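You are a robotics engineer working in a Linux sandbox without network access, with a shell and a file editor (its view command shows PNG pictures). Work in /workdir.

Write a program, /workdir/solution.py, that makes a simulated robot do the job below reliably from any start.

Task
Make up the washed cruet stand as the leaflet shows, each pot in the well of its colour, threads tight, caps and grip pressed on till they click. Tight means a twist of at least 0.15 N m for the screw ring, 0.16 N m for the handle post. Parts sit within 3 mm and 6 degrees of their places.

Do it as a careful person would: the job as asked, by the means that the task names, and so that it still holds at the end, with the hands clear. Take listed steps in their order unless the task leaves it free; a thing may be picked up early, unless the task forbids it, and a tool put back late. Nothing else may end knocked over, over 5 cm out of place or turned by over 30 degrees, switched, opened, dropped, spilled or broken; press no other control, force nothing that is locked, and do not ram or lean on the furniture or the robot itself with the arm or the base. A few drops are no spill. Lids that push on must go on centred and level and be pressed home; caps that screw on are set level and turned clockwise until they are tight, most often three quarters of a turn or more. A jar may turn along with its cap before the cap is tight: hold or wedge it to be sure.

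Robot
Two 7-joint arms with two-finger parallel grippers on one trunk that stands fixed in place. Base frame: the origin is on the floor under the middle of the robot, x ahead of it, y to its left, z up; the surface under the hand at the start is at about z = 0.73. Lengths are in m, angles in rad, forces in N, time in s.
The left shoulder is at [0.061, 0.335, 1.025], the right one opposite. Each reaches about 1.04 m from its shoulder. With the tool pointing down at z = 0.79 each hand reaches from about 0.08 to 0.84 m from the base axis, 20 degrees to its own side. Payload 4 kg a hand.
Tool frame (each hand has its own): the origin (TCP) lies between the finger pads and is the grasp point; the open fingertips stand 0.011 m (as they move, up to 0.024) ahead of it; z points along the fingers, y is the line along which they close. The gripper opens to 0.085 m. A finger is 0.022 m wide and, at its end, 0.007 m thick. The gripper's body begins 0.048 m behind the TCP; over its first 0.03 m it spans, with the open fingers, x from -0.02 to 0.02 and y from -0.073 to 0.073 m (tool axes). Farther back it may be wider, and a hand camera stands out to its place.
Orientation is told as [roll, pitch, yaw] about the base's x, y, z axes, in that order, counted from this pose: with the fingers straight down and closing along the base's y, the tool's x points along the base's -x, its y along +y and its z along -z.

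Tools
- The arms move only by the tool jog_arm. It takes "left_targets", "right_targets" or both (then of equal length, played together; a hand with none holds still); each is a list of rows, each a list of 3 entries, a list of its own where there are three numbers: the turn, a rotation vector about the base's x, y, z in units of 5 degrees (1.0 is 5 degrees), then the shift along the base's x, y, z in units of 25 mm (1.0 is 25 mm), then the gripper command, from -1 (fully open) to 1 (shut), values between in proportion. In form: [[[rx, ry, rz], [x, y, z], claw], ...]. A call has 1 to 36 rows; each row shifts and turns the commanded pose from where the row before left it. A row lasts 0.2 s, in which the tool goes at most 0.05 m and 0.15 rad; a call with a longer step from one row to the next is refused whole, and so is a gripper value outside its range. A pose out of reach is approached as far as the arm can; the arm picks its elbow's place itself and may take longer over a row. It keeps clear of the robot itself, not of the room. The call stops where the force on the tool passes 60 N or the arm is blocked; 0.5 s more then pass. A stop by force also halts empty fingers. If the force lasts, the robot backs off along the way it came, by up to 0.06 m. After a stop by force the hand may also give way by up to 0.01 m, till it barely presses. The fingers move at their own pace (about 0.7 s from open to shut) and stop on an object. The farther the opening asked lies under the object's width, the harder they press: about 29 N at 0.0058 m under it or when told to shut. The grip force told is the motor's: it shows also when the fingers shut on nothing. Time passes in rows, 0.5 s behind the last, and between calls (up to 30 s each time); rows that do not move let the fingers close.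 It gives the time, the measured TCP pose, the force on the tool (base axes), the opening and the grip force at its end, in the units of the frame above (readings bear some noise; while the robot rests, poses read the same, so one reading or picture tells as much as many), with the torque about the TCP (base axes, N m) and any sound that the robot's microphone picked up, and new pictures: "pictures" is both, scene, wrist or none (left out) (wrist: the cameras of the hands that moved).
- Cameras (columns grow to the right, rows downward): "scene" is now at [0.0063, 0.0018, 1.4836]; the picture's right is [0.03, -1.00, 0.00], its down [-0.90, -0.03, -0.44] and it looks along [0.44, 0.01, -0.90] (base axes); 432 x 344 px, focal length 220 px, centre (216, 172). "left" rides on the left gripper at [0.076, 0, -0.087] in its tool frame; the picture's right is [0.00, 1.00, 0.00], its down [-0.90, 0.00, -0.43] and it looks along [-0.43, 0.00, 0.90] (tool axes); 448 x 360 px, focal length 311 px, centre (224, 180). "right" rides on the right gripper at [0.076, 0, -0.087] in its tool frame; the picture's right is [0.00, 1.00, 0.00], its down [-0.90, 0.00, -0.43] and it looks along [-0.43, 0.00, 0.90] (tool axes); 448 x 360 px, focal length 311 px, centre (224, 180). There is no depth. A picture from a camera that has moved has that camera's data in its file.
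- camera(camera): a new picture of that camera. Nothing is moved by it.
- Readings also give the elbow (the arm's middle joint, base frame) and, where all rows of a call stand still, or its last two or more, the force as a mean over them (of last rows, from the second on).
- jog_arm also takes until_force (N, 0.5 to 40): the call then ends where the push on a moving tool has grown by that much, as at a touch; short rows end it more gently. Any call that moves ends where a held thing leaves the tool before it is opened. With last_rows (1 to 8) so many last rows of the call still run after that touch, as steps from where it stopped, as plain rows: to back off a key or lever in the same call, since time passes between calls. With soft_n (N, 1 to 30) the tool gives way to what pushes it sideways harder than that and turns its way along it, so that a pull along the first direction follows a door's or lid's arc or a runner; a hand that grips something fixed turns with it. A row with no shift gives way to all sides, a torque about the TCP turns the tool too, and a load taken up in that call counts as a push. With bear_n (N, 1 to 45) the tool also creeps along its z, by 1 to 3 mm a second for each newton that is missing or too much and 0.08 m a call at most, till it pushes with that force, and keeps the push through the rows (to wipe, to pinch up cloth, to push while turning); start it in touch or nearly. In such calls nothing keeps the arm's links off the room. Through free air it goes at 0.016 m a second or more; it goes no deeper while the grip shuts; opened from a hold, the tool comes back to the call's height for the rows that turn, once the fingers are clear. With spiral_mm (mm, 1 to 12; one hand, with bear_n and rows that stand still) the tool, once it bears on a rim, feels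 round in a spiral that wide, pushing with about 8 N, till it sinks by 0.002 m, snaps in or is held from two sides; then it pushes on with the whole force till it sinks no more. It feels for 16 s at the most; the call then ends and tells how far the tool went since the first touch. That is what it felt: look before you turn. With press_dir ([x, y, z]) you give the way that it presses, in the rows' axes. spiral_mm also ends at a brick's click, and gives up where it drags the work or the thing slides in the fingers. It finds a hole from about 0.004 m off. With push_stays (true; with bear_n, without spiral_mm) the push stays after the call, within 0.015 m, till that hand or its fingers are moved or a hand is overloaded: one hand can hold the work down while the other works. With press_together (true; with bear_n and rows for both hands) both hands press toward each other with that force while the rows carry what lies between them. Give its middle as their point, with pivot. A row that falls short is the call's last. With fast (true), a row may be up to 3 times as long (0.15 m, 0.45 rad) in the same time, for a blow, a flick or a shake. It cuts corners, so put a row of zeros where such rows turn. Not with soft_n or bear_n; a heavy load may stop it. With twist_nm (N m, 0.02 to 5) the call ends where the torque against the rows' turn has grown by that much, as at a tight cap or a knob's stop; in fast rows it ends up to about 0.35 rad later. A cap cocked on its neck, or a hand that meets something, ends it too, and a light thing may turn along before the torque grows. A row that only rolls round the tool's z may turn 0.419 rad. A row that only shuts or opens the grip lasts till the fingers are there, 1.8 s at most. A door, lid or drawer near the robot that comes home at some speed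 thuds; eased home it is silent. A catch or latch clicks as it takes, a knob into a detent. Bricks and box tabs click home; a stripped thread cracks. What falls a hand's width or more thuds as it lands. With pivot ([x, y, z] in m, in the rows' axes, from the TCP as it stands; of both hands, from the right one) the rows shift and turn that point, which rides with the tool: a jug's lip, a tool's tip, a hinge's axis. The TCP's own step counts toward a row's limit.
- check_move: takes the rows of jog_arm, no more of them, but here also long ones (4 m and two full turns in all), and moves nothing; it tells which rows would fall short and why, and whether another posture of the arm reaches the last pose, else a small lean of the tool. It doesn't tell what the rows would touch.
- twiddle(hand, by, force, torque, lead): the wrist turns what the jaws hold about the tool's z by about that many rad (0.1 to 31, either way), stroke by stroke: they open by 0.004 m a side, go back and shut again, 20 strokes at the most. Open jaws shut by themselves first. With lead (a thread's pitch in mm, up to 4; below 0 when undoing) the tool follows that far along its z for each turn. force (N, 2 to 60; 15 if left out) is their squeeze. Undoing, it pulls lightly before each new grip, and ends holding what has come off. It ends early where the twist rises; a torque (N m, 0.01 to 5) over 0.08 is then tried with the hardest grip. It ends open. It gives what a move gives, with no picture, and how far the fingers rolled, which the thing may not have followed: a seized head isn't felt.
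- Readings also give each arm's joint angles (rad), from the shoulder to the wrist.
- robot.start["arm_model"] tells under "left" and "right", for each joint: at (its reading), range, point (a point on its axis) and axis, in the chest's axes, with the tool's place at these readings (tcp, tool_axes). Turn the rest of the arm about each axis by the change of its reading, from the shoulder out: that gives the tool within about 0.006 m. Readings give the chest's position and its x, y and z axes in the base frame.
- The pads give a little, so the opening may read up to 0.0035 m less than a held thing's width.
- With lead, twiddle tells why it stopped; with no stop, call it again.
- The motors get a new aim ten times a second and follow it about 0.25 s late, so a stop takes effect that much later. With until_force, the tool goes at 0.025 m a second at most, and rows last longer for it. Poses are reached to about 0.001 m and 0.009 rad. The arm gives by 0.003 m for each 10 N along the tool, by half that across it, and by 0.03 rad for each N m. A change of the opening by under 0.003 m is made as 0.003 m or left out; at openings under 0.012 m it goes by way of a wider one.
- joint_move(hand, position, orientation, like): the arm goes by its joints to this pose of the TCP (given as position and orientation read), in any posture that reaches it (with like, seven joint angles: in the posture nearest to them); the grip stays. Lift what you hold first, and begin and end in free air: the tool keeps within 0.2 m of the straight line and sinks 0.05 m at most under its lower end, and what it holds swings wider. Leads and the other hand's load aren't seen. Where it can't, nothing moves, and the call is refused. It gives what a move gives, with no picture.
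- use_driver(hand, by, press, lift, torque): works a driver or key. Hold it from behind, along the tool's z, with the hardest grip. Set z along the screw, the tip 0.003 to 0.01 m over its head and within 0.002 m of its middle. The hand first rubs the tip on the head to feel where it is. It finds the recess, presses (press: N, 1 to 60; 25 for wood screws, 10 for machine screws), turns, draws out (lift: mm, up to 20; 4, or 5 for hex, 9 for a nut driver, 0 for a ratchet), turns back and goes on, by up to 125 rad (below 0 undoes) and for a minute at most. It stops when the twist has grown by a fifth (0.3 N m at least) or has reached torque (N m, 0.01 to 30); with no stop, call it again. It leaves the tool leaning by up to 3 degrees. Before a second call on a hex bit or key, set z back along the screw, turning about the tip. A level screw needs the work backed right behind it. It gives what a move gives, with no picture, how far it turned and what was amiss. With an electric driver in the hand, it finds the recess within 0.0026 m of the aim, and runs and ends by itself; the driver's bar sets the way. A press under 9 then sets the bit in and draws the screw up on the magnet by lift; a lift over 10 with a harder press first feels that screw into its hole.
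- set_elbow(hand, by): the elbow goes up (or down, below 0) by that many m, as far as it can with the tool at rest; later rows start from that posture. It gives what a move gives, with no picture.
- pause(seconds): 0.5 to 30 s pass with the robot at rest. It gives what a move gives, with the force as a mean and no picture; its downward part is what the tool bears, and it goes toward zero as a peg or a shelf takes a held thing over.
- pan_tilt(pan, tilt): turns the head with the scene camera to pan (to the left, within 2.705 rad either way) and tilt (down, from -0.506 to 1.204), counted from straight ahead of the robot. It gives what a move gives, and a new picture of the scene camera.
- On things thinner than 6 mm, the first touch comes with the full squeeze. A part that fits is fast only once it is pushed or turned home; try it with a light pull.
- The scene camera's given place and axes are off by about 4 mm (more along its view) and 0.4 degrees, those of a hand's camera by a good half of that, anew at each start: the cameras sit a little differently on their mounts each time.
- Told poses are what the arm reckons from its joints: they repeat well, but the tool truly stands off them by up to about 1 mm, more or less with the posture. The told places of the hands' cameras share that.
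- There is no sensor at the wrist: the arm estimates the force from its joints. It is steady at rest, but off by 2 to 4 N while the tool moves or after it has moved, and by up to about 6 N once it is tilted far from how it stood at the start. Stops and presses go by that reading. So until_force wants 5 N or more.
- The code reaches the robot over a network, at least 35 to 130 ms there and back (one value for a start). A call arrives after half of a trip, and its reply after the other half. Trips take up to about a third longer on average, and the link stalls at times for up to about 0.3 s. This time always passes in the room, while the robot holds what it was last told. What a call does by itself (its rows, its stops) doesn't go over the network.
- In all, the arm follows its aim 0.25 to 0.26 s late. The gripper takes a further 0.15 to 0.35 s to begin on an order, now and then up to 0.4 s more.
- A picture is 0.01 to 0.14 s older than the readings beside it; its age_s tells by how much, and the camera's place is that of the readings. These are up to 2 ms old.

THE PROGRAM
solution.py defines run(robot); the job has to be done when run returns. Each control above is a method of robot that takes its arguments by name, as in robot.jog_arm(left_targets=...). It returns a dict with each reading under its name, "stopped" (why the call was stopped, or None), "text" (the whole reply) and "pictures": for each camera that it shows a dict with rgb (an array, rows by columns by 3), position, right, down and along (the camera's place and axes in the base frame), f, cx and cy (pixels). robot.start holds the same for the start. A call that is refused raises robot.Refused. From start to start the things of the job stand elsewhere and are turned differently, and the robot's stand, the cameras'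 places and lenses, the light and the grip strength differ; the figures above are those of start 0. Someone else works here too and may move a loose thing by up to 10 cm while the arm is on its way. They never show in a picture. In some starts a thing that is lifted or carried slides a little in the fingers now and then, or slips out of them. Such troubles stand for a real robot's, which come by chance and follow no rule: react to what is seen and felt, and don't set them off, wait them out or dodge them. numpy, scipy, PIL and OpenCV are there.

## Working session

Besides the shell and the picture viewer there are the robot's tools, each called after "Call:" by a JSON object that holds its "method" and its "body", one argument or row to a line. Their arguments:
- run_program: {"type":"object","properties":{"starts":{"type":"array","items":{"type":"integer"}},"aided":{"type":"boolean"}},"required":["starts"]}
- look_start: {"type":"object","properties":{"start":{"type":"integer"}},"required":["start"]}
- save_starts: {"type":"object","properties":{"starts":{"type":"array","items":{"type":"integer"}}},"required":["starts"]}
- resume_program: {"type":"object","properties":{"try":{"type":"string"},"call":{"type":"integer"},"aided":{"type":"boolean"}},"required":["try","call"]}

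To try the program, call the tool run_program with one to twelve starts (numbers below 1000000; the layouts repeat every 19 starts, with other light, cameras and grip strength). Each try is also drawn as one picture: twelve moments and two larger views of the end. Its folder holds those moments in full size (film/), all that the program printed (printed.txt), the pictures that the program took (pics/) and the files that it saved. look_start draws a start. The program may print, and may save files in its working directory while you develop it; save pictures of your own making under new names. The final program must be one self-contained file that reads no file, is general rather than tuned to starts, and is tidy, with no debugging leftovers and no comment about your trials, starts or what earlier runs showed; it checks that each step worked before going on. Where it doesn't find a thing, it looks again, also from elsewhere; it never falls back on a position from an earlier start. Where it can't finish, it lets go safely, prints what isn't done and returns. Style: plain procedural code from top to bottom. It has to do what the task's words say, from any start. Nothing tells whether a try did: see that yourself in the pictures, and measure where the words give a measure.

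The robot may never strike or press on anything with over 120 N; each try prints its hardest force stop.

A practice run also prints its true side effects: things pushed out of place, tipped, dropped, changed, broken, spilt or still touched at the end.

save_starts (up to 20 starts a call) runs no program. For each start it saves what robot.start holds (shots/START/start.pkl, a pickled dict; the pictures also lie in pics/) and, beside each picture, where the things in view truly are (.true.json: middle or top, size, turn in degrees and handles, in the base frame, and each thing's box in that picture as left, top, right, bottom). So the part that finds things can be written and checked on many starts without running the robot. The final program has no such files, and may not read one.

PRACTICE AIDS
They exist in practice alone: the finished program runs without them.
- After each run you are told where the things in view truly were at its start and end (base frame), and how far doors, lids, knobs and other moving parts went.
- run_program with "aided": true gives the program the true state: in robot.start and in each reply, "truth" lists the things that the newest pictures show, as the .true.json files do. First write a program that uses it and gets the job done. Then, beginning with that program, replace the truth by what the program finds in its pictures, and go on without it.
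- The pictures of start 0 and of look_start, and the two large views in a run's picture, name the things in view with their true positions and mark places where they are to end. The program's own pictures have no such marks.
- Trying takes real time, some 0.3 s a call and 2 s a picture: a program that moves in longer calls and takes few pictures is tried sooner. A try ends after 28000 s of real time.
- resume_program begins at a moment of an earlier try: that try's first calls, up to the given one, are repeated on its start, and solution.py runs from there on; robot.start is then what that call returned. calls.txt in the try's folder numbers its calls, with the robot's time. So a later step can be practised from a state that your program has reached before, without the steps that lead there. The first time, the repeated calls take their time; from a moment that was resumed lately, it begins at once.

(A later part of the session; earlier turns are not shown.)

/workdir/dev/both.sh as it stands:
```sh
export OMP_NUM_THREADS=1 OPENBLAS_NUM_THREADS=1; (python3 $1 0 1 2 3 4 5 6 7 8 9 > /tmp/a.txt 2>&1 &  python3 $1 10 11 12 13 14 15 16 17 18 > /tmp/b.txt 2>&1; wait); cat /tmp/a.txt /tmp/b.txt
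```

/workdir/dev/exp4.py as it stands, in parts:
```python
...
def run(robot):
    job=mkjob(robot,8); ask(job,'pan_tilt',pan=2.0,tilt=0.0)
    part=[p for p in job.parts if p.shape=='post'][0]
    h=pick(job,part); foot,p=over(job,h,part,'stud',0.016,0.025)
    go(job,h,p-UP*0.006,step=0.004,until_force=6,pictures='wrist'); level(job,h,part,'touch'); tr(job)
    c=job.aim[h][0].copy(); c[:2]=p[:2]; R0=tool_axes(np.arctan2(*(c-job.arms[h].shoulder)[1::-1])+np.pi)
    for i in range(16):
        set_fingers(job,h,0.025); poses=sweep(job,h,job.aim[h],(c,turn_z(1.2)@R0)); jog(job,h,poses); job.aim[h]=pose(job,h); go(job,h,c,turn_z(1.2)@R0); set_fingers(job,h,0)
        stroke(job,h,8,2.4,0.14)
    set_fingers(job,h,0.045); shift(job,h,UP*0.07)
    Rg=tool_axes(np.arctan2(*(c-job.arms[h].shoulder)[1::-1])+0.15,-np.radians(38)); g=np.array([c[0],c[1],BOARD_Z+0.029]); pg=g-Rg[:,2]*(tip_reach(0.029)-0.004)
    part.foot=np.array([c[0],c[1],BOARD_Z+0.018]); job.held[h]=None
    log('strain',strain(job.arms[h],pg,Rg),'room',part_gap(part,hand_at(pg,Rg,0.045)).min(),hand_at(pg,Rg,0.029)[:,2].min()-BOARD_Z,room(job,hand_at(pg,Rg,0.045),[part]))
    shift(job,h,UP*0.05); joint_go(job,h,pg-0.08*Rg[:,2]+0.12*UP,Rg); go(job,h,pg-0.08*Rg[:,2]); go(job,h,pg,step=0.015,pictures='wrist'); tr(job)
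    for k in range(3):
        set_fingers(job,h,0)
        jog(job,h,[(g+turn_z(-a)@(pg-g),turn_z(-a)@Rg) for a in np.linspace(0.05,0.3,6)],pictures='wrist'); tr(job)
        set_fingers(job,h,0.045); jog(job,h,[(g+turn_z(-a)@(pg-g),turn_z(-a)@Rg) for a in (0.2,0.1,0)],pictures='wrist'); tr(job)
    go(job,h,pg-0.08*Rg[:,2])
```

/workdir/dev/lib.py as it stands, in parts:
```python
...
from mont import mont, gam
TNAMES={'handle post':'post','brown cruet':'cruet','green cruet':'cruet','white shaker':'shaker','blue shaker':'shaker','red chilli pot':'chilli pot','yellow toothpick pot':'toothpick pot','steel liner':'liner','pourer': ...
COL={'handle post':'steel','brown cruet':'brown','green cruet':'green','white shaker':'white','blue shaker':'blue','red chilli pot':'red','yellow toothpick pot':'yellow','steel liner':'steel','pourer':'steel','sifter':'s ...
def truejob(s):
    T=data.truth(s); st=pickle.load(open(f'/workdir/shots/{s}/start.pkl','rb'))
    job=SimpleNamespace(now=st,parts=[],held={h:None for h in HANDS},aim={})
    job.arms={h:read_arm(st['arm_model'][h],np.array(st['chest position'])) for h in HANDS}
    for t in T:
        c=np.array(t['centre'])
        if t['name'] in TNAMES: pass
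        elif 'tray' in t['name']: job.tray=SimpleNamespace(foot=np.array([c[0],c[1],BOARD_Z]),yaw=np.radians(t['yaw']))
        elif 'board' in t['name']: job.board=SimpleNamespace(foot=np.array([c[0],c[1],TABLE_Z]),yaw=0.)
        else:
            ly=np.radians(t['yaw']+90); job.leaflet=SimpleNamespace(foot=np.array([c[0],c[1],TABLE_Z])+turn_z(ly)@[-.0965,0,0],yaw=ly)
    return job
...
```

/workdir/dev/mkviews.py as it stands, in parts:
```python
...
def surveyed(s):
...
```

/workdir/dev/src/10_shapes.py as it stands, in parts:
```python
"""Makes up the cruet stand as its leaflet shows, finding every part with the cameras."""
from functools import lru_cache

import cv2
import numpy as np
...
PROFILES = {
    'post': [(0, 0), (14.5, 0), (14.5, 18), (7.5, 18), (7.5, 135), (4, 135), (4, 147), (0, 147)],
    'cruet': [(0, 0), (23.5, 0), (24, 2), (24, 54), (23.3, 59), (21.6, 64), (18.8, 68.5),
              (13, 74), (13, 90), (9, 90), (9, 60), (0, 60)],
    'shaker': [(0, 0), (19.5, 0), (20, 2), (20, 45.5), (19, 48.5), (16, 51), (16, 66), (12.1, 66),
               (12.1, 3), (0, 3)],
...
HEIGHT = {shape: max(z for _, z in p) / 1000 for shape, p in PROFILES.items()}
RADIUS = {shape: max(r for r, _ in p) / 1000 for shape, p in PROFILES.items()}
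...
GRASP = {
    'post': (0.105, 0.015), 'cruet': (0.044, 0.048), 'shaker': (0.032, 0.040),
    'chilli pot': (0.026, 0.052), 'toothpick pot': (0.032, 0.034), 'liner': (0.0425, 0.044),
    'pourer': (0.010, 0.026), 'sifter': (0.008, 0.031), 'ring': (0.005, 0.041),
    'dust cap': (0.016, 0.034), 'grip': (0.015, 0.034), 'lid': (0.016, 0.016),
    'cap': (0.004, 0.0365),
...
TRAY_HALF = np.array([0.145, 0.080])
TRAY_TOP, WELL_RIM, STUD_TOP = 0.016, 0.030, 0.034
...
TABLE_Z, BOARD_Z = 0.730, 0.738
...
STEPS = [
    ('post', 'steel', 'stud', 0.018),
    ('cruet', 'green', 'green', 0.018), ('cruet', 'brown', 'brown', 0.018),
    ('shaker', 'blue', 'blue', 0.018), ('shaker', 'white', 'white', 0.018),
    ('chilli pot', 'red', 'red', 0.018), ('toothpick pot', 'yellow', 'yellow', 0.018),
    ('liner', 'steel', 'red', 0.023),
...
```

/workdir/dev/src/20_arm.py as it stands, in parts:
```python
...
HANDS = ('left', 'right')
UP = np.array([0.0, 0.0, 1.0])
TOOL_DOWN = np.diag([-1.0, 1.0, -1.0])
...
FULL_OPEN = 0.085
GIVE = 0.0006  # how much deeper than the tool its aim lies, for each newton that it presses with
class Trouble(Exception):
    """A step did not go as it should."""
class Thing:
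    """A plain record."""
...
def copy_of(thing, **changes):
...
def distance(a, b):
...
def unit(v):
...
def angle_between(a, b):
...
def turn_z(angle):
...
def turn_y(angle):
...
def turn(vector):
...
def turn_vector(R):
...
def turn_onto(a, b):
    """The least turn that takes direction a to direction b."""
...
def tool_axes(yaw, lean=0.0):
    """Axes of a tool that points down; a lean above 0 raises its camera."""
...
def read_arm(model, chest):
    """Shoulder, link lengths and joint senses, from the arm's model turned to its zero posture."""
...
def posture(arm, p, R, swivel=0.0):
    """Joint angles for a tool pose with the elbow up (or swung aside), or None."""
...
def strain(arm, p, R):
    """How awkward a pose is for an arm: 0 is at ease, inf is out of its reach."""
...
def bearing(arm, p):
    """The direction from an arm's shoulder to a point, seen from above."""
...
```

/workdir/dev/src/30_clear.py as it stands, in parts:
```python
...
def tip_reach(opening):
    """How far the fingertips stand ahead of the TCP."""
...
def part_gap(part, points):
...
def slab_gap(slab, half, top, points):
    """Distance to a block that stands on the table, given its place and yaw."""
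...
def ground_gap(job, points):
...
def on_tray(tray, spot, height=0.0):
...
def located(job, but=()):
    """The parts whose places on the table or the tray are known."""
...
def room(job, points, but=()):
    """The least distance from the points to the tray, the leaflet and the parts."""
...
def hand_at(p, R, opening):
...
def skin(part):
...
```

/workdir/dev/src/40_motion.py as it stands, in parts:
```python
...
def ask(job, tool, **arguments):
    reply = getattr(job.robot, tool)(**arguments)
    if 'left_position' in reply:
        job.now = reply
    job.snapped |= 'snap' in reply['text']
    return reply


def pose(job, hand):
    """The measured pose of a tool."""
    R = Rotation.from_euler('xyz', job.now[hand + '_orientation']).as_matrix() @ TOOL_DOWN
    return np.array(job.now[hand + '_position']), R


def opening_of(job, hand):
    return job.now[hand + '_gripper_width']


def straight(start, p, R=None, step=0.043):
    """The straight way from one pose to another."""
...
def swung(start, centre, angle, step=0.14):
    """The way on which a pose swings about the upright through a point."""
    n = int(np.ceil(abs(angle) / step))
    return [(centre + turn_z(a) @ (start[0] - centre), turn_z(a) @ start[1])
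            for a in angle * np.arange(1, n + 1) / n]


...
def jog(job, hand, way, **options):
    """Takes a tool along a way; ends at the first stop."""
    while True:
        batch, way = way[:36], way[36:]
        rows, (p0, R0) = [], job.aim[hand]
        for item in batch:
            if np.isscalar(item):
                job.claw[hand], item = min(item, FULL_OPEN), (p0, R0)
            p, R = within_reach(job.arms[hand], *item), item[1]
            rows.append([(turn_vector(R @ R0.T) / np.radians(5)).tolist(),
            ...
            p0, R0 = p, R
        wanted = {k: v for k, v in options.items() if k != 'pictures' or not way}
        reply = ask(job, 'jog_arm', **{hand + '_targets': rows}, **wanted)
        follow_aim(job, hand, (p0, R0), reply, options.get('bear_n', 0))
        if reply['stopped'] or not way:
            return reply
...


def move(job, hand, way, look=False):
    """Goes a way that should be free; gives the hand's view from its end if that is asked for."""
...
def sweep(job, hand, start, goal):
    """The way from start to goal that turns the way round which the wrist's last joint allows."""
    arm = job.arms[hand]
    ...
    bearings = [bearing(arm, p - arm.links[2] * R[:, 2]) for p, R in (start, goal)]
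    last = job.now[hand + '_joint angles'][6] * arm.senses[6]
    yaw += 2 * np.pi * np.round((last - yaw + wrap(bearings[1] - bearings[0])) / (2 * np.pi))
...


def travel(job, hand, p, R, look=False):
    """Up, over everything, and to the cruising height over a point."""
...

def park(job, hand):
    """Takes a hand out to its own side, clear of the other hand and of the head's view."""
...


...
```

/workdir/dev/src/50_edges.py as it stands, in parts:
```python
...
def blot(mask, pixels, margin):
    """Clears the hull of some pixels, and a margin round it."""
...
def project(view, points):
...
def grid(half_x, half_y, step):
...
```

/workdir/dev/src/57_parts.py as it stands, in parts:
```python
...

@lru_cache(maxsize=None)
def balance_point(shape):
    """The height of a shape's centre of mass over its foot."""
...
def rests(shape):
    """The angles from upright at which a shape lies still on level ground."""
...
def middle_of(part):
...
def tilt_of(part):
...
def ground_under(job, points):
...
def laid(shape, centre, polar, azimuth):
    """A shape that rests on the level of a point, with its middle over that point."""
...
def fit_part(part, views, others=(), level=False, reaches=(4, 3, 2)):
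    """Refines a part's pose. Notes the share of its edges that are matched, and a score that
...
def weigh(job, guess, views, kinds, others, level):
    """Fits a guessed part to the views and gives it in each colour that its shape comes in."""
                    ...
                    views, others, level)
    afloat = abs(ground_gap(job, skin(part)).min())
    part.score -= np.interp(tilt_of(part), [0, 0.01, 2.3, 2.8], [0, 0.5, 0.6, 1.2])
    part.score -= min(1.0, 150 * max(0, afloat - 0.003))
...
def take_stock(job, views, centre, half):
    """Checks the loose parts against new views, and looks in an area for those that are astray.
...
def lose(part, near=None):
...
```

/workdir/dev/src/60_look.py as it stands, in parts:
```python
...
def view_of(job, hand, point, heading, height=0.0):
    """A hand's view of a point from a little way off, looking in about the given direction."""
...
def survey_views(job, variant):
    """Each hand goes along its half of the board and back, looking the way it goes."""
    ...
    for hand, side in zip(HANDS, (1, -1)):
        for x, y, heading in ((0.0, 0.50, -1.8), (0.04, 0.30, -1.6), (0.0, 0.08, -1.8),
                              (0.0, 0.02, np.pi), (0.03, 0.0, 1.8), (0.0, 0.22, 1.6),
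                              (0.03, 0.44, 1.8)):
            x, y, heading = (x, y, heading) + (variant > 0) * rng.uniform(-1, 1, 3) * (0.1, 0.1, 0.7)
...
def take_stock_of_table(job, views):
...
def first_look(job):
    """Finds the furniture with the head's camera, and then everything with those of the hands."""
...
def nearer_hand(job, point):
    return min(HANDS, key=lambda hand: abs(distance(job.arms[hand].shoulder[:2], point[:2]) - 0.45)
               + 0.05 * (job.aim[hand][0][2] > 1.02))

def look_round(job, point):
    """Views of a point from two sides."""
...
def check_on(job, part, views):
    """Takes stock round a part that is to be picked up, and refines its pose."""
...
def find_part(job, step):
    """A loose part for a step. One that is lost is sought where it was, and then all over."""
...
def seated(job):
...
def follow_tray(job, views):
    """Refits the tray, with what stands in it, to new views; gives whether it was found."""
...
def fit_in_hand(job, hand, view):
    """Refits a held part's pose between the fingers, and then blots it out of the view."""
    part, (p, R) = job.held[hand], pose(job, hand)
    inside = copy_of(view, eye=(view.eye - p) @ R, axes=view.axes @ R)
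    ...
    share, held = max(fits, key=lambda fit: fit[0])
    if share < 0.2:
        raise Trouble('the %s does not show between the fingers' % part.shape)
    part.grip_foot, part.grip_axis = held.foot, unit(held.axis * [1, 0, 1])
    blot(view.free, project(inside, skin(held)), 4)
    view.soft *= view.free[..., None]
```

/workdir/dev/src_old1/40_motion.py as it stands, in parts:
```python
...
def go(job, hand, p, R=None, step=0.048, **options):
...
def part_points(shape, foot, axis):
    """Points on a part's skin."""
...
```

View /workdir/view/a.png

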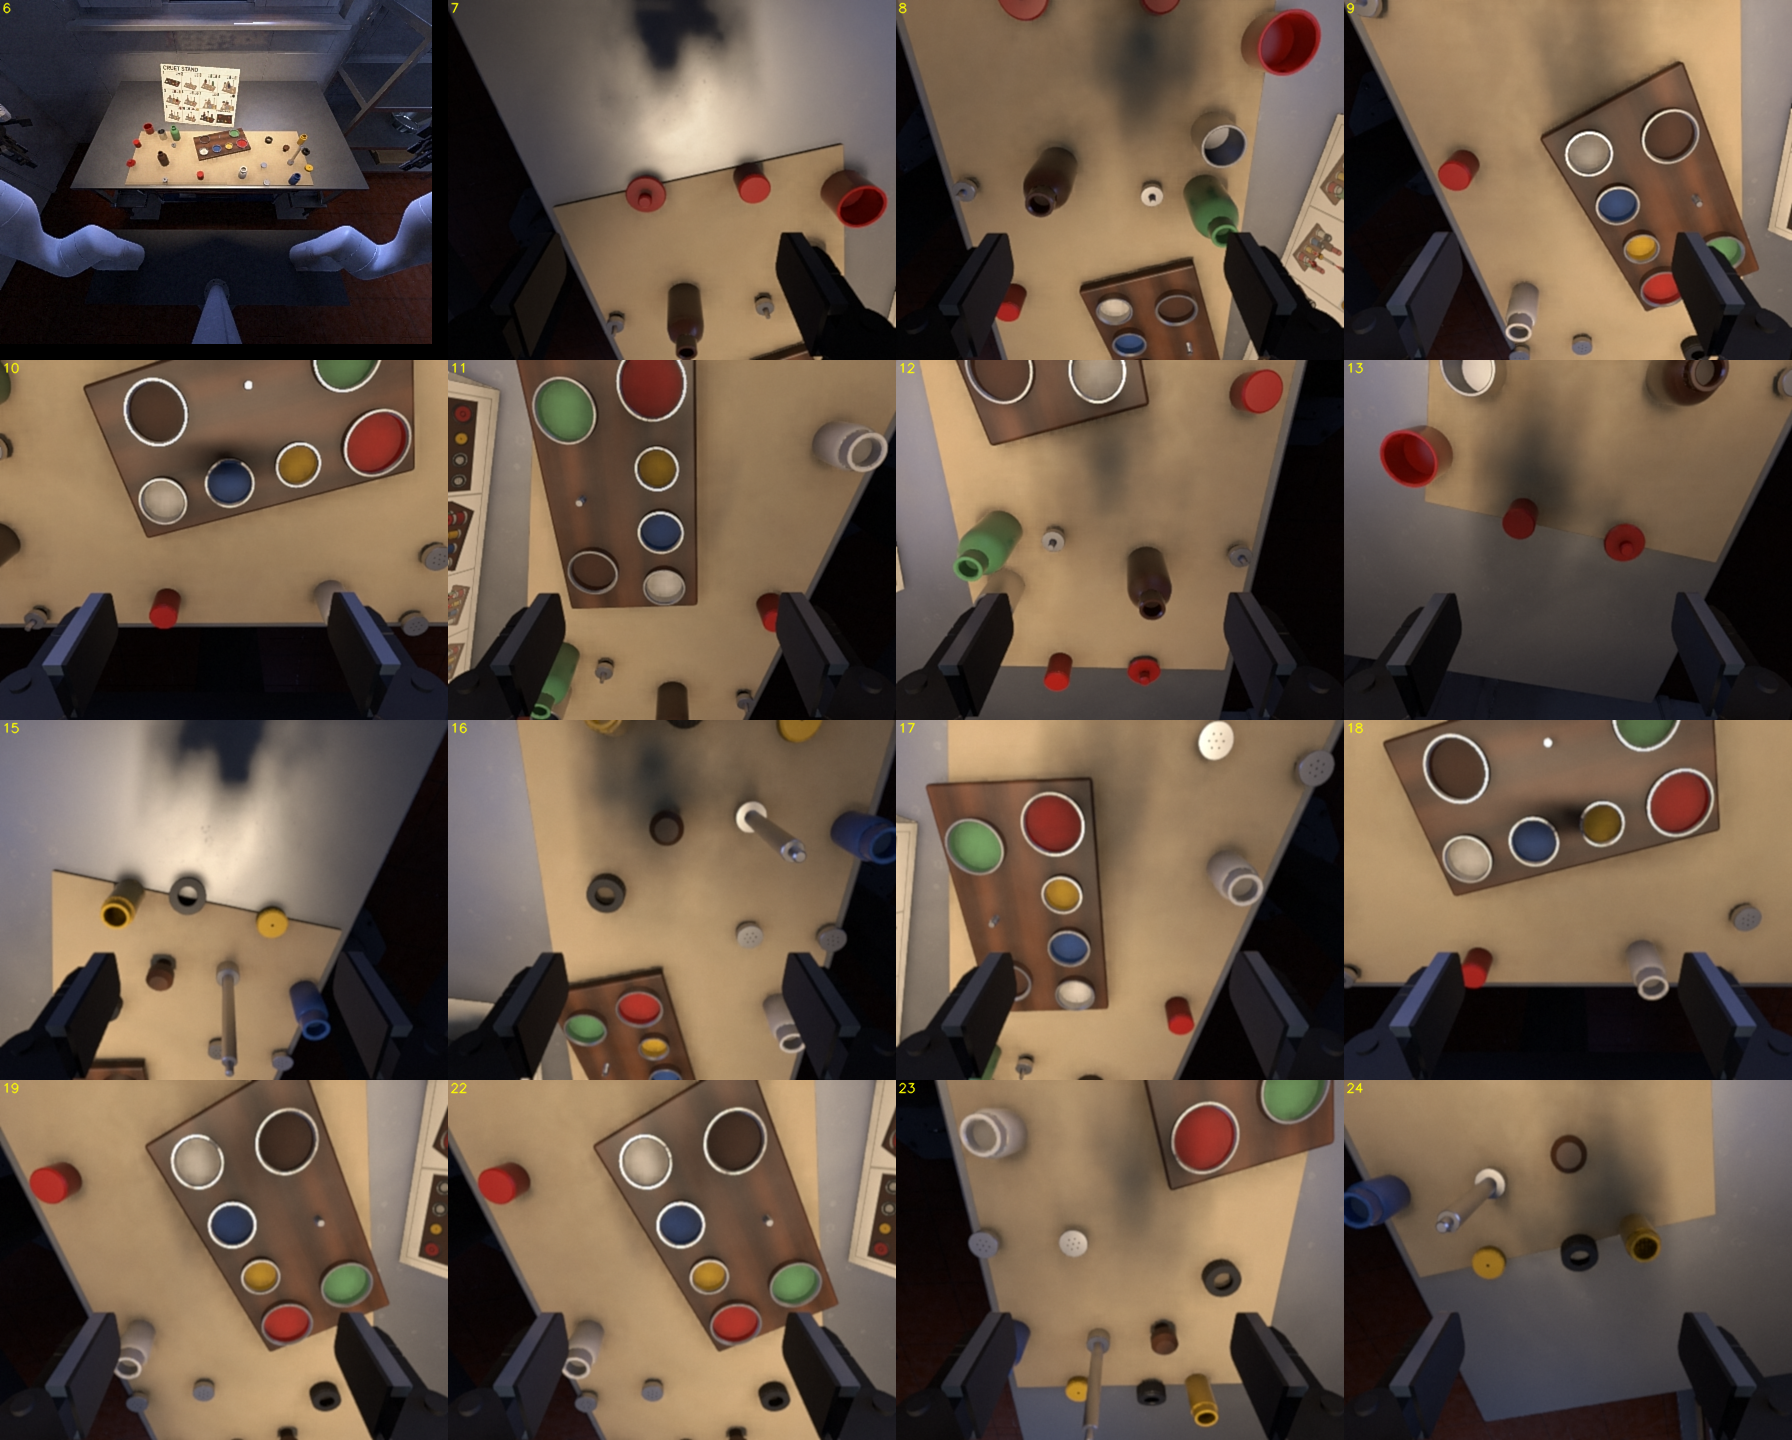

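```bash
cd /workdir && cat > dev/src/70_plan.py <<'E'


# ---------------------------------------------------------------------------------------------
# Choosing how to take hold of a part and where to put it. A hold has a hand, a pose and a cost.
# ---------------------------------------------------------------------------------------------

SPARE = 0.014  # how much wider than a part the fingers open to pass it
LEVEL = 0.12  # a part that leans less than this stands upright


def hold_cost(job, hand, p, R, width, but):
    """How awkward and how cramped a hand is at a pose; inf where it cannot be."""
    arm = job.arms[hand]
    cost = max(strain(arm, p, R), strain(arm, p + 0.035 * UP, R))
    if cost == np.inf or ground_gap(job, hand_at(p, R, width)).min() < 0.0015:
        return np.inf
    spare = room(job, hand_at(p, R, width + SPARE), but)
    return np.inf if spare < 0.002 else cost + 300 * max(0.0, 0.012 - spare)


def holds_about(job, hand, centre, p, R, width, but=()):
    """A tool pose, given about a point, turned all round that point: the best holds first."""
    holds = [Thing(hand=hand, yaw=yaw, p=centre + turn_z(yaw) @ p, R=turn_z(yaw) @ R, width=width)
             for yaw in np.arange(36) * np.pi / 18]
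    for hold in holds:
        hold.cost = (hold_cost(job, hand, hold.p, hold.R, width, but)
                     + 0.15 * np.linalg.norm(turn_vector(hold.R @ job.aim[hand][1].T)))
    return sorted(holds, key=lambda hold: hold.cost)


def from_above(job, hand, shape, foot, but):
    """The best hold on a standing part."""
    tips, width = GRASP[shape]
    return holds_about(job, hand, foot, (tips + tip_reach(width)) * UP, TOOL_DOWN, width, but)[0]


def resting(part, polar):
    """A held part as it would rest at an angle from upright on the origin, and the tool's pose."""
    held_at = np.arctan2(-part.grip_axis[0], -part.grip_axis[2])
    R = tool_axes(0.0, np.copysign(polar, held_at) - held_at)
    lying = laid(part.shape, np.zeros(3), polar, 0.0 if held_at >= 0 else np.pi)
    return lying, lying.foot - R @ part.grip_foot, R


def slanted_grips(part):
    """Ways in which the fingers fit round a shape, each with the angle from upright at which it
    could then be put down. The nearer to upright that is, the less it costs."""
    profile, balance = np.array(PROFILES[part.shape]) / 1000, balance_point(part.shape)
    bands = [(2 * a[0], a[1], b[1]) for a, b in zip(profile, profile[1:])
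             if a[0] == b[0] and b[1] - a[1] > 0.005]
    for (width, lo, hi), lean, depth in product(bands, np.radians(np.arange(-130, 131, 10)),
                                                (0.012, 0.007, 0.003)):
        at = np.clip(balance + 0.005, min(lo + 0.008, (lo + hi) / 2), max(hi - 0.008, (lo + hi) / 2))
        R = tool_axes(0.0, lean)
        p = at * UP + (depth - tip_reach(width)) * R[:, 2]
        held = Thing(shape=part.shape, foot=np.zeros(3), axis=UP, grip_foot=-p @ R, grip_axis=R[2])
        if min(part_gap(held, hand_at(p, R, width + w)).min() for w in (0.004, SPARE)) < 0.0012:
            continue
        for polar in rests(part.shape)[:-1]:
            _, down, axes = resting(held, polar)
            if axes[2, 2] < -0.45 and hand_at(down, axes, width)[:, 2].min() > 0.003:
                cost = 1.5 * np.arccos(-axes[2, 2]) ** 2 + 60 * (0.012 - depth) + 20 * abs(at - balance)
                cost += (polar > 0) * (4 + 2 * polar + 4 * (polar > tilt_of(part) - 0.3))
                yield Thing(p=p, R=R, width=width, polar=polar, cost=cost)


def any_hold(job, part):
    """The best hold on a part, however it lies, for putting it down nearer to upright."""
    frame = turn_z(np.arctan2(part.axis[1], part.axis[0])) @ turn_y(tilt_of(part))
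    holds = []
    for grip, spin in product(slanted_grips(part), np.arange(24) * np.pi / 12):
        axes = frame @ turn_z(spin)
        R = axes @ grip.R
        if R[2, 2] < -0.45 and abs(R[2, 1]) < 0.3:
            holds.append(copy_of(grip, p=part.foot + axes @ grip.p, R=R, cost=grip.cost
                                 + 1.5 * np.arccos(min(1, -R[2, 2])) ** 2 + 3 * abs(R[2, 1])))
    best = Thing(cost=np.inf)
    for hold, hand in product(sorted(holds, key=lambda hold: hold.cost), HANDS):
        if hold.cost < best.cost:
            cost = hold.cost + hold_cost(job, hand, hold.p, hold.R, hold.width, [part])
            best = copy_of(hold, hand=hand, cost=cost) if cost < best.cost else best
    return best


def below(job, step):
    """The parts that are already on a step's spot."""
    return [part for part in seated(job) if part.step.spot == step.spot]


def seating_costs(job, step):
    seat = on_tray(job.tray, step.spot, step.height)
    return {hand: from_above(job, hand, step.shape, seat, below(job, step)).cost for hand in HANDS}


def choose_hold(job, part, step):
    """A hold that takes a part straight to its seat (its polar is None), or else one that takes
    it to a better place first."""
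    best = Thing(cost=np.inf)
    if tilt_of(part) < LEVEL:
        for hand, cost in seating_costs(job, step).items():
            hold = from_above(job, hand, part.shape, part.foot, [part])
            cost += hold.cost + 0.4 * is_parked(job, hand)
            best = copy_of(hold, cost=cost, polar=None) if cost < best.cost else best
    best = best if best.cost < 7 else any_hold(job, part)
    if best.cost == np.inf:
        raise Trouble('neither hand has room to take the %s' % part.shape)
    return best


def free_place(job, hand, polar, step):
    """The best hold for putting the held part down on a free piece of the board, where a hand
    can take it on from."""
    part, seating = job.held[hand], seating_costs(job, step)
    lying, p, R = resting(part, polar)
    spots = job.board.foot + (BOARD_Z - TABLE_Z) * UP + grid(0.125, 0.40, 0.025)
    spare = np.min([slab_gap(job.tray, TRAY_HALF, 1, spots)]
                   + [part_gap(other, spots + 0.02 * UP) for other in located(job)], axis=0)
    spare -= np.abs(skin(lying)[:, 0]).max()
    spots, spare = spots[spare > 0.015], spare[spare > 0.015]

    def ease(taker, point, axes):
        return min(strain(job.arms[taker], point, axes @ tool_axes(yaw))
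                   for yaw in (0.0, np.pi))

    costs = [50 * max(0.0, 0.055 - gap) + distance(spot[:2], job.aim[hand][0][:2])
             + ease(hand, spot + 0.1 * UP, np.eye(3)) + min(
                 seating[taker] + ease(taker, spot + p[2] * UP, np.eye(3)) for taker in HANDS)
             for spot, gap in zip(spots, spare)]
    best = Thing(cost=np.inf)
    for k in np.argsort(costs)[:60:3]:
        if costs[k] < best.cost or best.cost == np.inf:
            for hold in holds_about(job, hand, spots[k], p, R, part.width):
                hold.cost += min(costs[k], 50)
                if polar > 0:
                    axis = turn_z(hold.yaw) @ lying.axis
                    again = turn_z(np.arctan2(axis[1], axis[0])) @ turn_y(polar / 2)
                    hold.cost += min(20, *(ease(h, spots[k] + 0.03 * UP, again) for h in HANDS))
                best = copy_of(hold, spot=spots[k]) if hold.cost < best.cost else best
    if best.cost == np.inf:
        raise Trouble('there is no free place for the %s' % part.shape)
    return best
E
cat > dev/src/80_work.py <<'E'


# ---------------------------------------------------------------------------------------------
# Picking up and putting down
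# ---------------------------------------------------------------------------------------------

def clear_of(part, p, R, margin):
    """The point over p at which the fingers are by a margin above a part."""
    return p + UP * (skin(part)[:, 2].max() + margin - hand_at(p, R, 0.03)[:, 2].min())


def pick_up(job, part, hold):
    """Looks at the part from above and again from close by, takes it, and checks the grip."""
    hand, planned, p, R = hold.hand, copy_of(part), hold.p, hold.R
    park(job, other_hand(hand))
    job.claw[hand] = hold.width + SPARE
    view = travel(job, hand, p, R, look=R[2, 2] < -0.9)
    for last in (False, True):
        if last:
            view = move(job, hand, straight(job.aim[hand], clear_of(part, p, R, 0.02), R), look=True)
        if view is not None:
            check_on(job, part, [view])
        swing = turn_onto(planned.axis, part.axis)
        p, R = middle_of(part) + swing @ (hold.p - middle_of(planned)), swing @ hold.R
        if (distance(p, hold.p) > 0.015 or angle_between(planned.axis, part.axis) > 0.15
                or hold_cost(job, hand, p, R, hold.width, [part]) == np.inf):
            raise Trouble('the %s needs another hold' % part.shape)
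    rise = unit(UP - R[:, 1] * R[2, 1])
    way = straight(job.aim[hand], p + rise * (job.aim[hand][0] - p)[2] * 0.9, R)
    if jog(job, hand, way + straight(way[-1], p, step=0.005), until_force=8)['stopped']:
        raise Trouble('the fingers met something on their way to the %s' % part.shape)
    jog(job, hand, [0.0])
    if abs(opening_of(job, hand) + 0.0007 - hold.width) > 0.004:
        move(job, hand, [hold.width + SPARE + 0.01] + straight(job.aim[hand], p + 0.08 * UP))
        raise Trouble('the fingers missed the %s' % part.shape)
    p, R = pose(job, hand)
    part.grip_foot = (part.foot - p) @ R * [1, 0, 1]
    part.grip_axis = unit(part.axis @ R * [1, 0, 1])
    part.width, job.held[hand] = opening_of(job, hand), part
    lose(part)


def let_go(job, hand, force=0.0):
    """Eases off, opens the fingers and rises clear of the part; gives the view from there."""
    part, (p, R) = job.held[hand], job.aim[hand]
    eased = (p + GIVE * force * UP, R)
    jog(job, hand, [eased, part.width + SPARE - 0.003])
    job.held[hand] = None
    return move(job, hand, straight(job.aim[hand], clear_of(part, *eased, 0.05)), look=True)


def put_down(job, hand, polar, step):
    """Lowers the held part onto a free piece of the board, at an angle from upright."""
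    part, hold = job.held[hand], free_place(job, hand, polar, step)
    view = travel(job, hand, hold.p, hold.R, look=True)
    fit_in_hand(job, hand, view)
    take_stock(job, [view], hold.spot, (0.1, 0.1))
    lying, p, R = resting(part, polar)
    about = turn_z(hold.yaw)
    lying.foot, lying.axis = hold.spot + about @ lying.foot, about @ lying.axis
    p, R = hold.spot + about @ p, about @ R
    if min(room(job, skin(lying)), room(job, hand_at(p, R, part.width + SPARE))) < 0.001:
        raise Trouble('the place for the %s is not free' % part.shape)
    way = straight(job.aim[hand], job.aim[hand][0], R)
    move(job, hand, way + straight(way[-1], p + 0.012 * UP))
    jog(job, hand, straight(job.aim[hand], p - 0.003 * UP, step=0.002), until_force=5)
    part.foot, part.axis = lying.foot, lying.axis
    take_stock(job, [let_go(job, hand)], hold.spot, (0.1, 0.1))


def empty_hands(job, step):
    """Puts down whatever is still held, and notes it if a part has slipped out."""
    for hand, part in job.held.items():
        if part is not None:
            jog(job, hand, [job.aim[hand]] * 3)
            p, R = pose(job, hand)
            if opening_of(job, hand) < 0.004:
                job.held[hand], part.step = None, None
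                lose(part, p)
            else:
                lean = abs(np.arctan2(part.grip_axis[0], -part.grip_axis[2]))
                put_down(job, hand, min(rests(part.shape), key=lambda polar: abs(polar - lean)
                                        + 0.9 * (polar > 0) * (lean < 1.1)), step)


# ---------------------------------------------------------------------------------------------
# Fitting the parts
# ---------------------------------------------------------------------------------------------

# Screwed parts: how far over their seats the threads meet, and the turns that run them down.
THREADS = {'post': (0.0055, 4.7), 'ring': (0.0062, 3.4)}
SNAP_FITS = ('dust cap', 'grip', 'cap')


def press(job, hand, force, **options):
    """Bears down with a force until the tool has come to rest."""
    jog(job, hand, [job.aim[hand]] * 7, bear_n=force, press_dir=[0, 0, -1], **options)


def held_foot(job, hand):
    p, R = pose(job, hand)
    return p + R @ job.held[hand].grip_foot


def line_up(job, hand, step):
    """Brings the held part over its seat by two looks at both; gives the tool's pose for the seat."""
    part, under = job.held[hand], below(job, step)
    mouth = max([BOARD_Z + STUD_TOP] + [other.foot[2] + HEIGHT[other.shape] for other in under])
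    seat, (_, p, R) = on_tray(job.tray, step.spot, step.height), resting(part, 0.0)
    hold, views = holds_about(job, hand, seat, p, R, part.width, under)[0], []
    hover = (mouth + 0.012 - seat[2]) * UP
    for last in (False, True):
        if hold.cost == np.inf:
            raise Trouble('the hand has no room at the seat of the %s' % part.shape)
        views.append(move(job, hand, straight(job.aim[hand], hold.p + hover, hold.R), look=True)
                     if last else travel(job, hand, hold.p, hold.R, look=True))
        if not fit_in_hand(job, hand, views[-1]) and last:
            raise Trouble('the %s does not show between the fingers' % part.shape)
        if not follow_tray(job, views[-1:]):
            raise Trouble('the tray does not show')
        planned, seat = seat, on_tray(job.tray, step.spot, step.height)
        if distance(planned, seat) > 0.01:
            return line_up(job, hand, step)
        take_stock(job, views[-1:], seat, (0.12, 0.12))
        _, p, R = resting(part, 0.0)
        hold.p, hold.R = seat + turn_z(hold.yaw) @ p, turn_z(hold.yaw) @ R
        hold.cost = hold_cost(job, hand, hold.p, hold.R, part.width, under)
    move(job, hand, straight(job.aim[hand], hold.p + hover - 0.003 * UP, hold.R))
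    return hold.p, hold.R


def insert(job, hand, step):
    """Lowers the held part onto its seat by touch, and feels round if it hangs on a rim."""
    home = BOARD_Z + step.height + THREADS.get(step.shape, [0.0])[0]
    slack = 0.007 if step.shape in SNAP_FITS else 0.0028
    for _ in range(3):
        p, R = line_up(job, hand, step)
        job.snapped = False
        jog(job, hand, straight(job.aim[hand], p - 0.003 * UP, R, step=0.004), until_force=6)
        press(job, hand, 9)
        if held_foot(job, hand)[2] > home + slack:
            press(job, hand, 10, spiral_mm=4)
        if opening_of(job, hand) < job.held[hand].width - 0.004:
            raise Trouble('the %s slipped out' % step.shape)
        if held_foot(job, hand)[2] < home + slack:
            return
    raise Trouble('the %s does not go onto its seat' % step.shape)


def touch_top(job, hand, part):
    """Sets the fingertips on top of a seated part; gives how high it stands over its seat."""
    opening = 0.028 if part.shape == 'ring' else 0.0
    p = part.foot + (HEIGHT[part.shape] + tip_reach(opening)) * UP
    R = tool_axes(bearing(job.arms[hand], p) + np.pi + 0.5)
    way = straight(job.aim[hand], np.r_[job.aim[hand][0][:2], p[2] + 0.014])
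    move(job, hand, way + sweep(job, hand, way[-1], (p + 0.014 * UP, R)) + [opening])
    jog(job, hand, straight(job.aim[hand], p - 0.006 * UP, step=0.003), until_force=6)
    press(job, hand, 8)
    return pose(job, hand)[0][2] - p[2]


def lift_off(job, hand, force):
    """Takes the fingertips off a part that they have pressed on."""
    p, R = job.aim[hand]
    for _ in range(2):
        if not jog(job, hand, straight(job.aim[hand], p + (GIVE * force + 0.014) * UP))['stopped']:
            return


def wind(job, hand, part, turns, rise):
    """Runs a screwed part down its thread, stroke by stroke, pressing so that nothing turns along.
    It stands higher than its seat by the given rise at first."""
    (tips, width), arm, turned = GRASP[part.shape], job.arms[hand], 0.0
    while turned < turns:
        left = rise * max(0.0, 1 - turned / (turns - 0.5))
        p = part.foot + (left + tips + tip_reach(width)) * UP
        eased = (job.aim[hand][0] + GIVE * 8 * UP, job.aim[hand][1])
        back = job.now[hand + '_joint angles'][6] * arm.senses[6] + 2.0
        R = tool_axes(np.arctan2(-eased[1][1, 0], -eased[1][0, 0]))
        way = straight(eased, np.r_[p[:2], eased[0][2]], R)
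        jog(job, hand, [eased, width + 0.011] + way + swung(way[-1], p, back))
        move(job, hand, straight(job.aim[hand], p) + [0.0])
        if abs(opening_of(job, hand) - width) > 0.004:
            raise Trouble('the fingers missed the %s' % part.shape)
        jog(job, hand, [job.aim[hand]] * 3 + swung(job.aim[hand], job.aim[hand][0], -4.0), bear_n=8)
        turned += 4.0 / (2 * np.pi)
    jog(job, hand, [(job.aim[hand][0] + GIVE * 8 * UP, job.aim[hand][1]), width + 0.011])


def tighten_ring(job, hand, part):
    """With the fingertips bearing hard on the ring, the shaker stays put while it is turned."""
    for stroke in range(3):
        if stroke:
            touch_top(job, hand, part)
        p, R = job.aim[hand]
        p = p + 0.002 * unit((job.arms[hand].shoulder - p) * [1, 1, 0])
        way = straight(job.aim[hand], p, step=0.0005) + [(p, R)] * 3
        way += swung((p, R), p, -0.4, step=0.06)
        jog(job, hand, way + way[-1:] * 3, bear_n=40)
        lift_off(job, hand, 40)


def tighten_post(job, hand, part):
    """The fingers slip on the shaft, so the last twist is given from the side, on the thick foot."""
    centre, width, holds = part.foot + 0.011 * UP, 2 * RADIUS['post'], []
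    for lean in np.radians((-38, -45, 50, 57)):
        R = tool_axes(0.0, lean)
        p = (0.004 - tip_reach(width)) * R[:, 2]
        for hold in holds_about(job, hand, centre, p, R, width, [part])[:8]:
            end = swung((hold.p, hold.R), centre, -0.3)[-1]
            hold.cost += hold_cost(job, hand, *end, width, [part]) + abs(lean)
            holds.append(hold)
    hold = min(holds, key=lambda hold: hold.cost)
    if hold.cost == np.inf:
        return
    aside = hold.p + 0.04 * unit(-hold.R[:, 2] * [1, 1, 0]) + 0.03 * UP
    job.claw[hand] = width + SPARE
    travel(job, hand, aside, hold.R)
    way = straight(job.aim[hand], aside)
    move(job, hand, way + straight(way[-1], hold.p, step=0.012))
    stroke = swung((hold.p, hold.R), centre, -0.3, step=0.05)
    for _ in range(2):
        jog(job, hand, [0.0])
        jog(job, hand, stroke + [width + SPARE] + stroke[::-2] + [(hold.p, hold.R)])
    move(job, hand, straight(job.aim[hand], aside, step=0.02))


def screw_home(job, hand, part):
    """Turns a part that sits on its thread until it is down, and then tight."""
    rise, turns = THREADS[part.shape]
    job.held[hand] = None
    for _ in range(3):
        wind(job, hand, part, turns, rise)
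        rise, turns = touch_top(job, hand, part), 1.2
        if rise < 0.002:
            break
        lift_off(job, hand, 8)
    else:
        job.faults.append('the %s is not screwed down' % part.shape)
        return
    if part.shape == 'ring':
        tighten_ring(job, hand, part)
    else:
        lift_off(job, hand, 8)
        tighten_post(job, hand, part)


def push_home(job, hand, part):
    """Presses a part home, a snap fit until it clicks; gives the view after letting go."""
    force = 9 if part.step.height < WELL_RIM else 13
    for force in ((18, 24) if part.shape in SNAP_FITS else (force,)):
        press(job, hand, force)
        if job.snapped:
            break
    view = let_go(job, hand, force)
    if part.shape in SNAP_FITS and not job.snapped:
        touch_top(job, hand, part)
        press(job, hand, 36)
        lift_off(job, hand, 36)
        if not job.snapped:
            job.faults.append('the %s was not heard to click' % part.shape)
    return view


def shows_seated(job, part, views):
    trial = fit_part(copy_of(part), views, located(job, [part]), level=True)
    return trial.share > 0.2 and distance(trial.foot, part.foot) < 0.003


def fit_on(job, hand, step):
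    """Puts the held part in its place, makes it fast, and looks whether it is there."""
    part = job.held[hand]
    insert(job, hand, step)
    part.step, part.axis, part.foot = step, UP, on_tray(job.tray, step.spot, step.height)
    if part.shape in THREADS:
        screw_home(job, hand, part)
        views = [view_of(job, hand, part.foot, bearing(job.arms[hand], part.foot) + np.pi)]
    else:
        views = [push_home(job, hand, part)]
    follow_tray(job, views)
    if not shows_seated(job, part, views):
        views = look_round(job, part.foot)
        follow_tray(job, views)
        if not shows_seated(job, part, views):
            part.step = None
            lose(part)
            raise Trouble('the %s is not in its place' % part.shape)


def make_step(job, step):
    """Does one step of the leaflet, starting afresh after any trouble; gives whether it is done."""
    for _ in range(14):
        try:
            empty_hands(job, step)
            if any(part.step is step for part in job.parts):
                return True
            part = find_part(job, step)
            if part is None:
                return False
            if tilt_of(part) > LEVEL:
                check_on(job, part, look_round(job, middle_of(part)))
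            hold = choose_hold(job, part, step)
            pick_up(job, part, hold)
            if hold.polar is None:
                fit_on(job, hold.hand, step)
            else:
                put_down(job, hold.hand, hold.polar, step)
        except (Trouble, job.robot.Refused) as trouble:
            print('trouble:', trouble)
    return False


def run(robot):
    start = robot.start
    steps = [Thing(shape=s, colour=c, spot=spot, height=z) for s, c, spot, z in STEPS]
    job = Thing(robot=robot, now=start, snapped=False, surveys=0, faults=[], arms={}, aim={},
                claw={}, held={}, mounts={},
                parts=[Thing(shape=step.shape, colour=step.colour, step=None, foot=None, axis=UP,
                             views=[], score=0.0, last_seen=None) for step in steps])
    for hand in HANDS:
        job.arms[hand] = read_arm(start['arm_model'][hand], np.array(start['chest position']))
        job.aim[hand], job.claw[hand] = pose(job, hand), FULL_OPEN
        job.held[hand], job.mounts[hand] = None, np.zeros(6)
    try:
        first_look(job)
        while steps and make_step(job, steps[0]):
            steps.pop(0)
        if steps:
            empty_hands(job, steps[0])
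        for hand in HANDS:
            park(job, hand)
    except (Trouble, robot.Refused) as trouble:
        print('trouble:', trouble)
    for step in steps:
        print('not done: the %s %s for the %s spot' % (step.colour, step.shape, step.spot))
    for fault in job.faults:
        print('not done:', fault)
    if not steps and not job.faults:
        print('the cruet stand is made up')
E
python3 - <<'E'
s=open('/workdir/dev/src/10_shapes.py').read()
s=s.replace("from functools import lru_cache\n","from functools import lru_cache\nfrom itertools import product\n")
open('/workdir/dev/src/10_shapes.py','w').write(s)
s=open('/workdir/dev/src/40_motion.py').read()
a=s.index('def park(')
s=s[:a]+'''def parking_place(job, hand):
    """Out at a hand's own side, clear of the other hand and of the head's view."""
    return np.array([0.33, np.sign(job.arms[hand].shoulder[1]) * 0.62, 1.03])


def is_parked(job, hand):
    return distance(job.aim[hand][0], parking_place(job, hand)) < 0.02


def park(job, hand):
    if not is_parked(job, hand):
        arm, p = job.arms[hand], parking_place(job, hand)
        last = job.now[hand + '_joint angles'][6] * arm.senses[6]
        travel(job, hand, p, tool_axes(bearing(arm, p) + np.pi - np.clip(last, -1.5, 1.5)))


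def other_hand(hand):
    return HANDS[1 - HANDS.index(hand)]
'''
s=s.replace("    n = int(np.ceil(abs(angle) / step))","    n = int(abs(angle) / step) + 1")
open('/workdir/dev/src/40_motion.py','w').write(s)
s=open('/workdir/dev/src/60_look.py').read()
s=s.replace("0.05 * (job.aim[hand][0][2] > 1.02))","0.08 * is_parked(job, hand))")
s=s.replace('''((0.0, 0.50, -1.8), (0.04, 0.30, -1.6), (0.0, 0.08, -1.8),
                              (0.0, 0.02, np.pi), (0.03, 0.0, 1.8), (0.0, 0.22, 1.6),
                              (0.03, 0.44, 1.8))''','''((-0.04, 0.50, -1.6), (0.04, 0.32, -1.6), (-0.04, 0.10, -1.6),
                              (0.0, 0.02, np.pi), (0.03, 0.0, 1.7), (-0.04, 0.22, 1.6),
                              (0.04, 0.42, 1.6))''')
s=s.replace('''    """Refits a held part's pose between the fingers, and then blots it out of the view."""''','''    """Refits a held part's pose between the fingers, and then blots it out of the view.
    Gives whether it showed there."""''')
s=s.replace('''    if share < 0.2:
        raise Trouble('the %s does not show between the fingers' % part.shape)
    part.grip_foot, part.grip_axis = held.foot, unit(held.axis * [1, 0, 1])
    blot(view.free, project(inside, skin(held)), 4)
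    view.soft *= view.free[..., None]
''','''    if share > 0.2:
        part.grip_foot, part.grip_axis = held.foot, unit(held.axis * [1, 0, 1])
    blot(view.free, project(inside, part_points(part.shape, part.grip_foot, part.grip_axis)), 4)
    view.soft *= view.free[..., None]
    return share > 0.2
''')
open('/workdir/dev/src/60_look.py','w').write(s)
s=open('/workdir/dev/src/57_parts.py').read()
s=s.replace('''    afloat = abs(ground_gap(job, skin(part)).min())
''','''    if not level and tilt_of(part) < LEVEL:
        under = np.r_[middle_of(part)[:2], ground_under(job, middle_of(part))]
        return weigh(job, laid(part.shape, under, 0.0, 0.0), views, kinds, others, True)
    points = skin(part)
    afloat = abs(ground_gap(job, points).min())
    if min(abs(tilt_of(part) - polar) for polar in rests(part.shape)) > 0.2:
        propped = np.ptp(ground_under(job, points)) > 0 or any(
            part_gap(other, points).min() < 0.004 for other in others)
        part.score -= 0.0 if propped or slab_gap(job.tray, TRAY_HALF, 1, points).min() < 0.004 else 1.5
''')
s=s.replace('''@lru_cache(maxsize=None)
def balance_point''','''LEVEL = 0.12  # a part that leans less than this stands upright


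@lru_cache(maxsize=None)
def balance_point''')
open('/workdir/dev/src/57_parts.py','w').write(s)
s=open('/workdir/dev/src/70_plan.py').read()
s=s.replace("LEVEL = 0.12  # a part that leans less than this stands upright\n","")
open('/workdir/dev/src/70_plan.py','w').write(s)
E
cat > dev/mock.py <<'E'
# kinematic stand-in: real planner and motion code, vision replaced by the detected start poses
from mkviews import *
import lib, sys, io
G=lib.__dict__
class Refused(Exception): pass
class Robot:
    Refused=Refused
    def __init__(s,lay):
        s.start=pickle.load(open(f'/workdir/shots/{lay}/start.pkl','rb')); s.now=dict(s.start); j=Thing(now=s.start)
        s.P={h:pose(j,h) for h in HANDS}; s.arms={h:read_arm(s.start['arm_model'][h],np.array(s.start['chest position'])) for h in HANDS}; s.t=0; s.n=0; s.pics=0; s.w={h:.085 for h in HANDS}; s.job=None; s.warn=[]; s.jm=0
    def reply(s,h):
        p,R=s.P[h]; r=dict(s.now); r[h+'_position']=p.tolist(); r[h+'_orientation']=Rotation.from_matrix(R@TOOL_DOWN).as_euler('xyz').tolist()
        q=posture(s.arms[h],p,R)
        if q is not None: r[h+'_joint angles']=q.tolist()
        r[h+'_gripper_width']=s.w[h]; r['text']='heard: snap'; r['stopped']=None; r['pictures']={h:None}; s.now=r; s.n+=1; return r
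    def jog_arm(s,**k):
        h=[h for h in HANDS if h+'_targets' in k][0]; rows=k[h+'_targets']; assert 1<=len(rows)<=36; job=s.job; s.pics+=k.get('pictures')=='wrist'
        for rv,sh,c in rows:
            rv=np.array(rv)*np.radians(5); sh=np.array(sh)*.025
            if np.linalg.norm(rv)>.15 or np.linalg.norm(sh)>.05 or abs(c)>1: raise Refused('row too long %.3f %.3f'%(np.linalg.norm(rv),np.linalg.norm(sh)))
            p,R=s.P[h]; p,R=s.P[h]=(p+sh,turn(rv)@R); w=(1-c)/2*.085; s.t+=max(.2,np.linalg.norm(sh)/.025*('until_force' in k))
            if abs(w-getattr(s,'c'+h,.085))>.001: s.t+=.8
            setattr(s,'c'+h,w); s.w[h]=w if w>0 else s.grip
            q=posture(s.arms[h],p,R); who=sys._getframe(3).f_code.co_name+'<'+sys._getframe(4).f_code.co_name
            if q is None or (np.abs(q)>s.arms[h].limits)[[1,3,5]].any(): s.warn.append('reach '+who)
            if job is not None:
                pts=hand_at(p,R,s.w[h]); near=[x for x in located(job) if x is s.cur or (x.step and s.step and x.step.spot==s.step.spot)]
                g=min(room(job,pts,near),ground_gap(job,pts).min()+.002)
                if g<.002: s.warn.append('gap %.3f %s %s'%(g,who,s.cur and s.cur.shape))
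                if job.held[h] is not None and job.held[h].foot is None:
                    x=job.held[h]; g=min([part_gap(o,p+part_points(x.shape,x.grip_foot,x.grip_axis)@R.T).min() for o in located(job,near)]+[1])
                    if g<.002: s.warn.append('load %.3f %s %s'%(g,who,x.shape))
        s.t+=.7; r=s.reply(h)
        if 'bear_n' in k: s.P[h]=(s.P[h][0]-GIVE*k['bear_n']*UP,s.P[h][1]) if False else s.P[h]
        return r
    def joint_move(s,hand,position,orientation,like=None):
        if like is not None: s.t+=np.abs(np.array(like)-s.now[hand+'_joint angles']).max()/.35+1
        else: s.warn.append('no posture')
        s.jm+=1; s.P[hand]=(np.array(position),Rotation.from_euler('xyz',orientation).as_matrix()@TOOL_DOWN); return s.reply(hand)
def startparts(lay):
    try: return pickle.load(open(f'/workdir/dev/cache/p{lay}.pkl','rb'))
    except FileNotFoundError: pass
    job,vs=surveyed(lay); job.parts=[Thing(shape=a,colour=b,step=None,foot=None,axis=UP,views=[],score=0.,last_seen=None) for a,b,_,_ in STEPS]
    take_stock_of_table(job,vs); out=[(p.shape,p.colour,p.foot,p.axis) for p in job.parts]; pickle.dump(out,open(f'/workdir/dev/cache/p{lay}.pkl','wb')); return out
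if __name__=='__main__':
  SP={l:startparts(l) for l in map(int,sys.argv[1:])}
  pu,pd=pick_up,put_down; ms=make_step; G['GIVE']=0.
  for lay in SP:
    rb=Robot(lay); ev=[]; t0=time.time(); rb.cur=rb.step=None
    def fl(job):
        tj=truejob(lay); job.tray,job.board,job.leaflet=tj.tray,tj.board,tj.leaflet
        for h in HANDS: park(job,h)
        survey_views(job,0)
        for p,(a,b,f,ax) in zip(job.parts,SP[lay]): p.foot,p.axis=f,ax
        rb.job=job
    def pu2(job,part,hold):
        rb.grip=hold.width; rb.cur=part
        if hold.polar is not None: ev.append('%s %s %d->%d tool %d cost %.1f'%(hold.hand[0],part.shape,np.degrees(tilt_of(part)),np.degrees(hold.polar),np.degrees(np.arccos(min(1,-hold.R[2,2]))),hold.cost))
        elif hold.cost>2.5: ev.append('%s direct cost %.1f'%(part.shape,hold.cost))
        pu(job,part,hold)
    def ms2(job,step): rb.step=step; return ms(job,step)
    tp=tighten_post
    def tp2(job,h,part):
        n=rb.n; tp(job,h,part)
        if rb.n==n: ev.append('NO FOOT GRIP')
    G.update(first_look=fl,make_view=lambda *a:Thing(),remount=lambda *a:0,check_on=lambda *a:0,take_stock=lambda *a:[],follow_tray=lambda *a:True,fit_in_hand=lambda *a:True,shows_seated=lambda *a:True,pick_up=pu2,make_step=ms2,tighten_post=tp2,print=lambda *a:ev.append(' '.join(map(str,a))))
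    run(rb)
    from collections import Counter
    sys.stdout.write('%d: %d calls %d pics %d jm %ds cpu %ds | %s\n    %s\n'%(lay,rb.n,rb.pics,rb.jm,rb.t,time.time()-t0,'; '.join(ev[:9]),dict(Counter(rb.warn).most_common(6))))
E
bash dev/both.sh dev/mock.py
```

```text
Traceback (most recent call last):
  File "/workdir/dev/mock.py", line 67, in <module>
    run(rb)
    ~~~^^^^
  File "solution", line 1710, in run
  File "/workdir/dev/mock.py", line 61, in ms2
    def ms2(job,step): rb.step=step; return ms(job,step)
                                            ~~^^^^^^^^^^
  File "solution", line 1687, in make_step
  File "/workdir/dev/mock.py", line 60, in pu2
    pu(job,part,hold)
    ~~^^^^^^^^^^^^^^^
  File "solution", line 1401, in pick_up
  File "solution", line 458, in travel
  File "solution", line 408, in move
TypeError: can't multiply sequence by non-int of type 'numpy.bool'
Traceback (most recent call last):
  File "/workdir/dev/mock.py", line 67, in <module>
    run(rb)
    ~~~^^^^
  File "solution", line 1710, in run
  File "/workdir/dev/mock.py", line 61, in ms2
    def ms2(job,step): rb.step=step; return ms(job,step)
                                            ~~^^^^^^^^^^
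  File "solution", line 1687, in make_step
  File "/workdir/dev/mock.py", line 60, in pu2
    pu(job,part,hold)
    ~~^^^^^^^^^^^^^^^
  File "solution", line 1401, in pick_up
  File "solution", line 458, in travel
  File "solution", line 408, in move
TypeError: can't multiply sequence by non-int of type 'numpy.bool'
```

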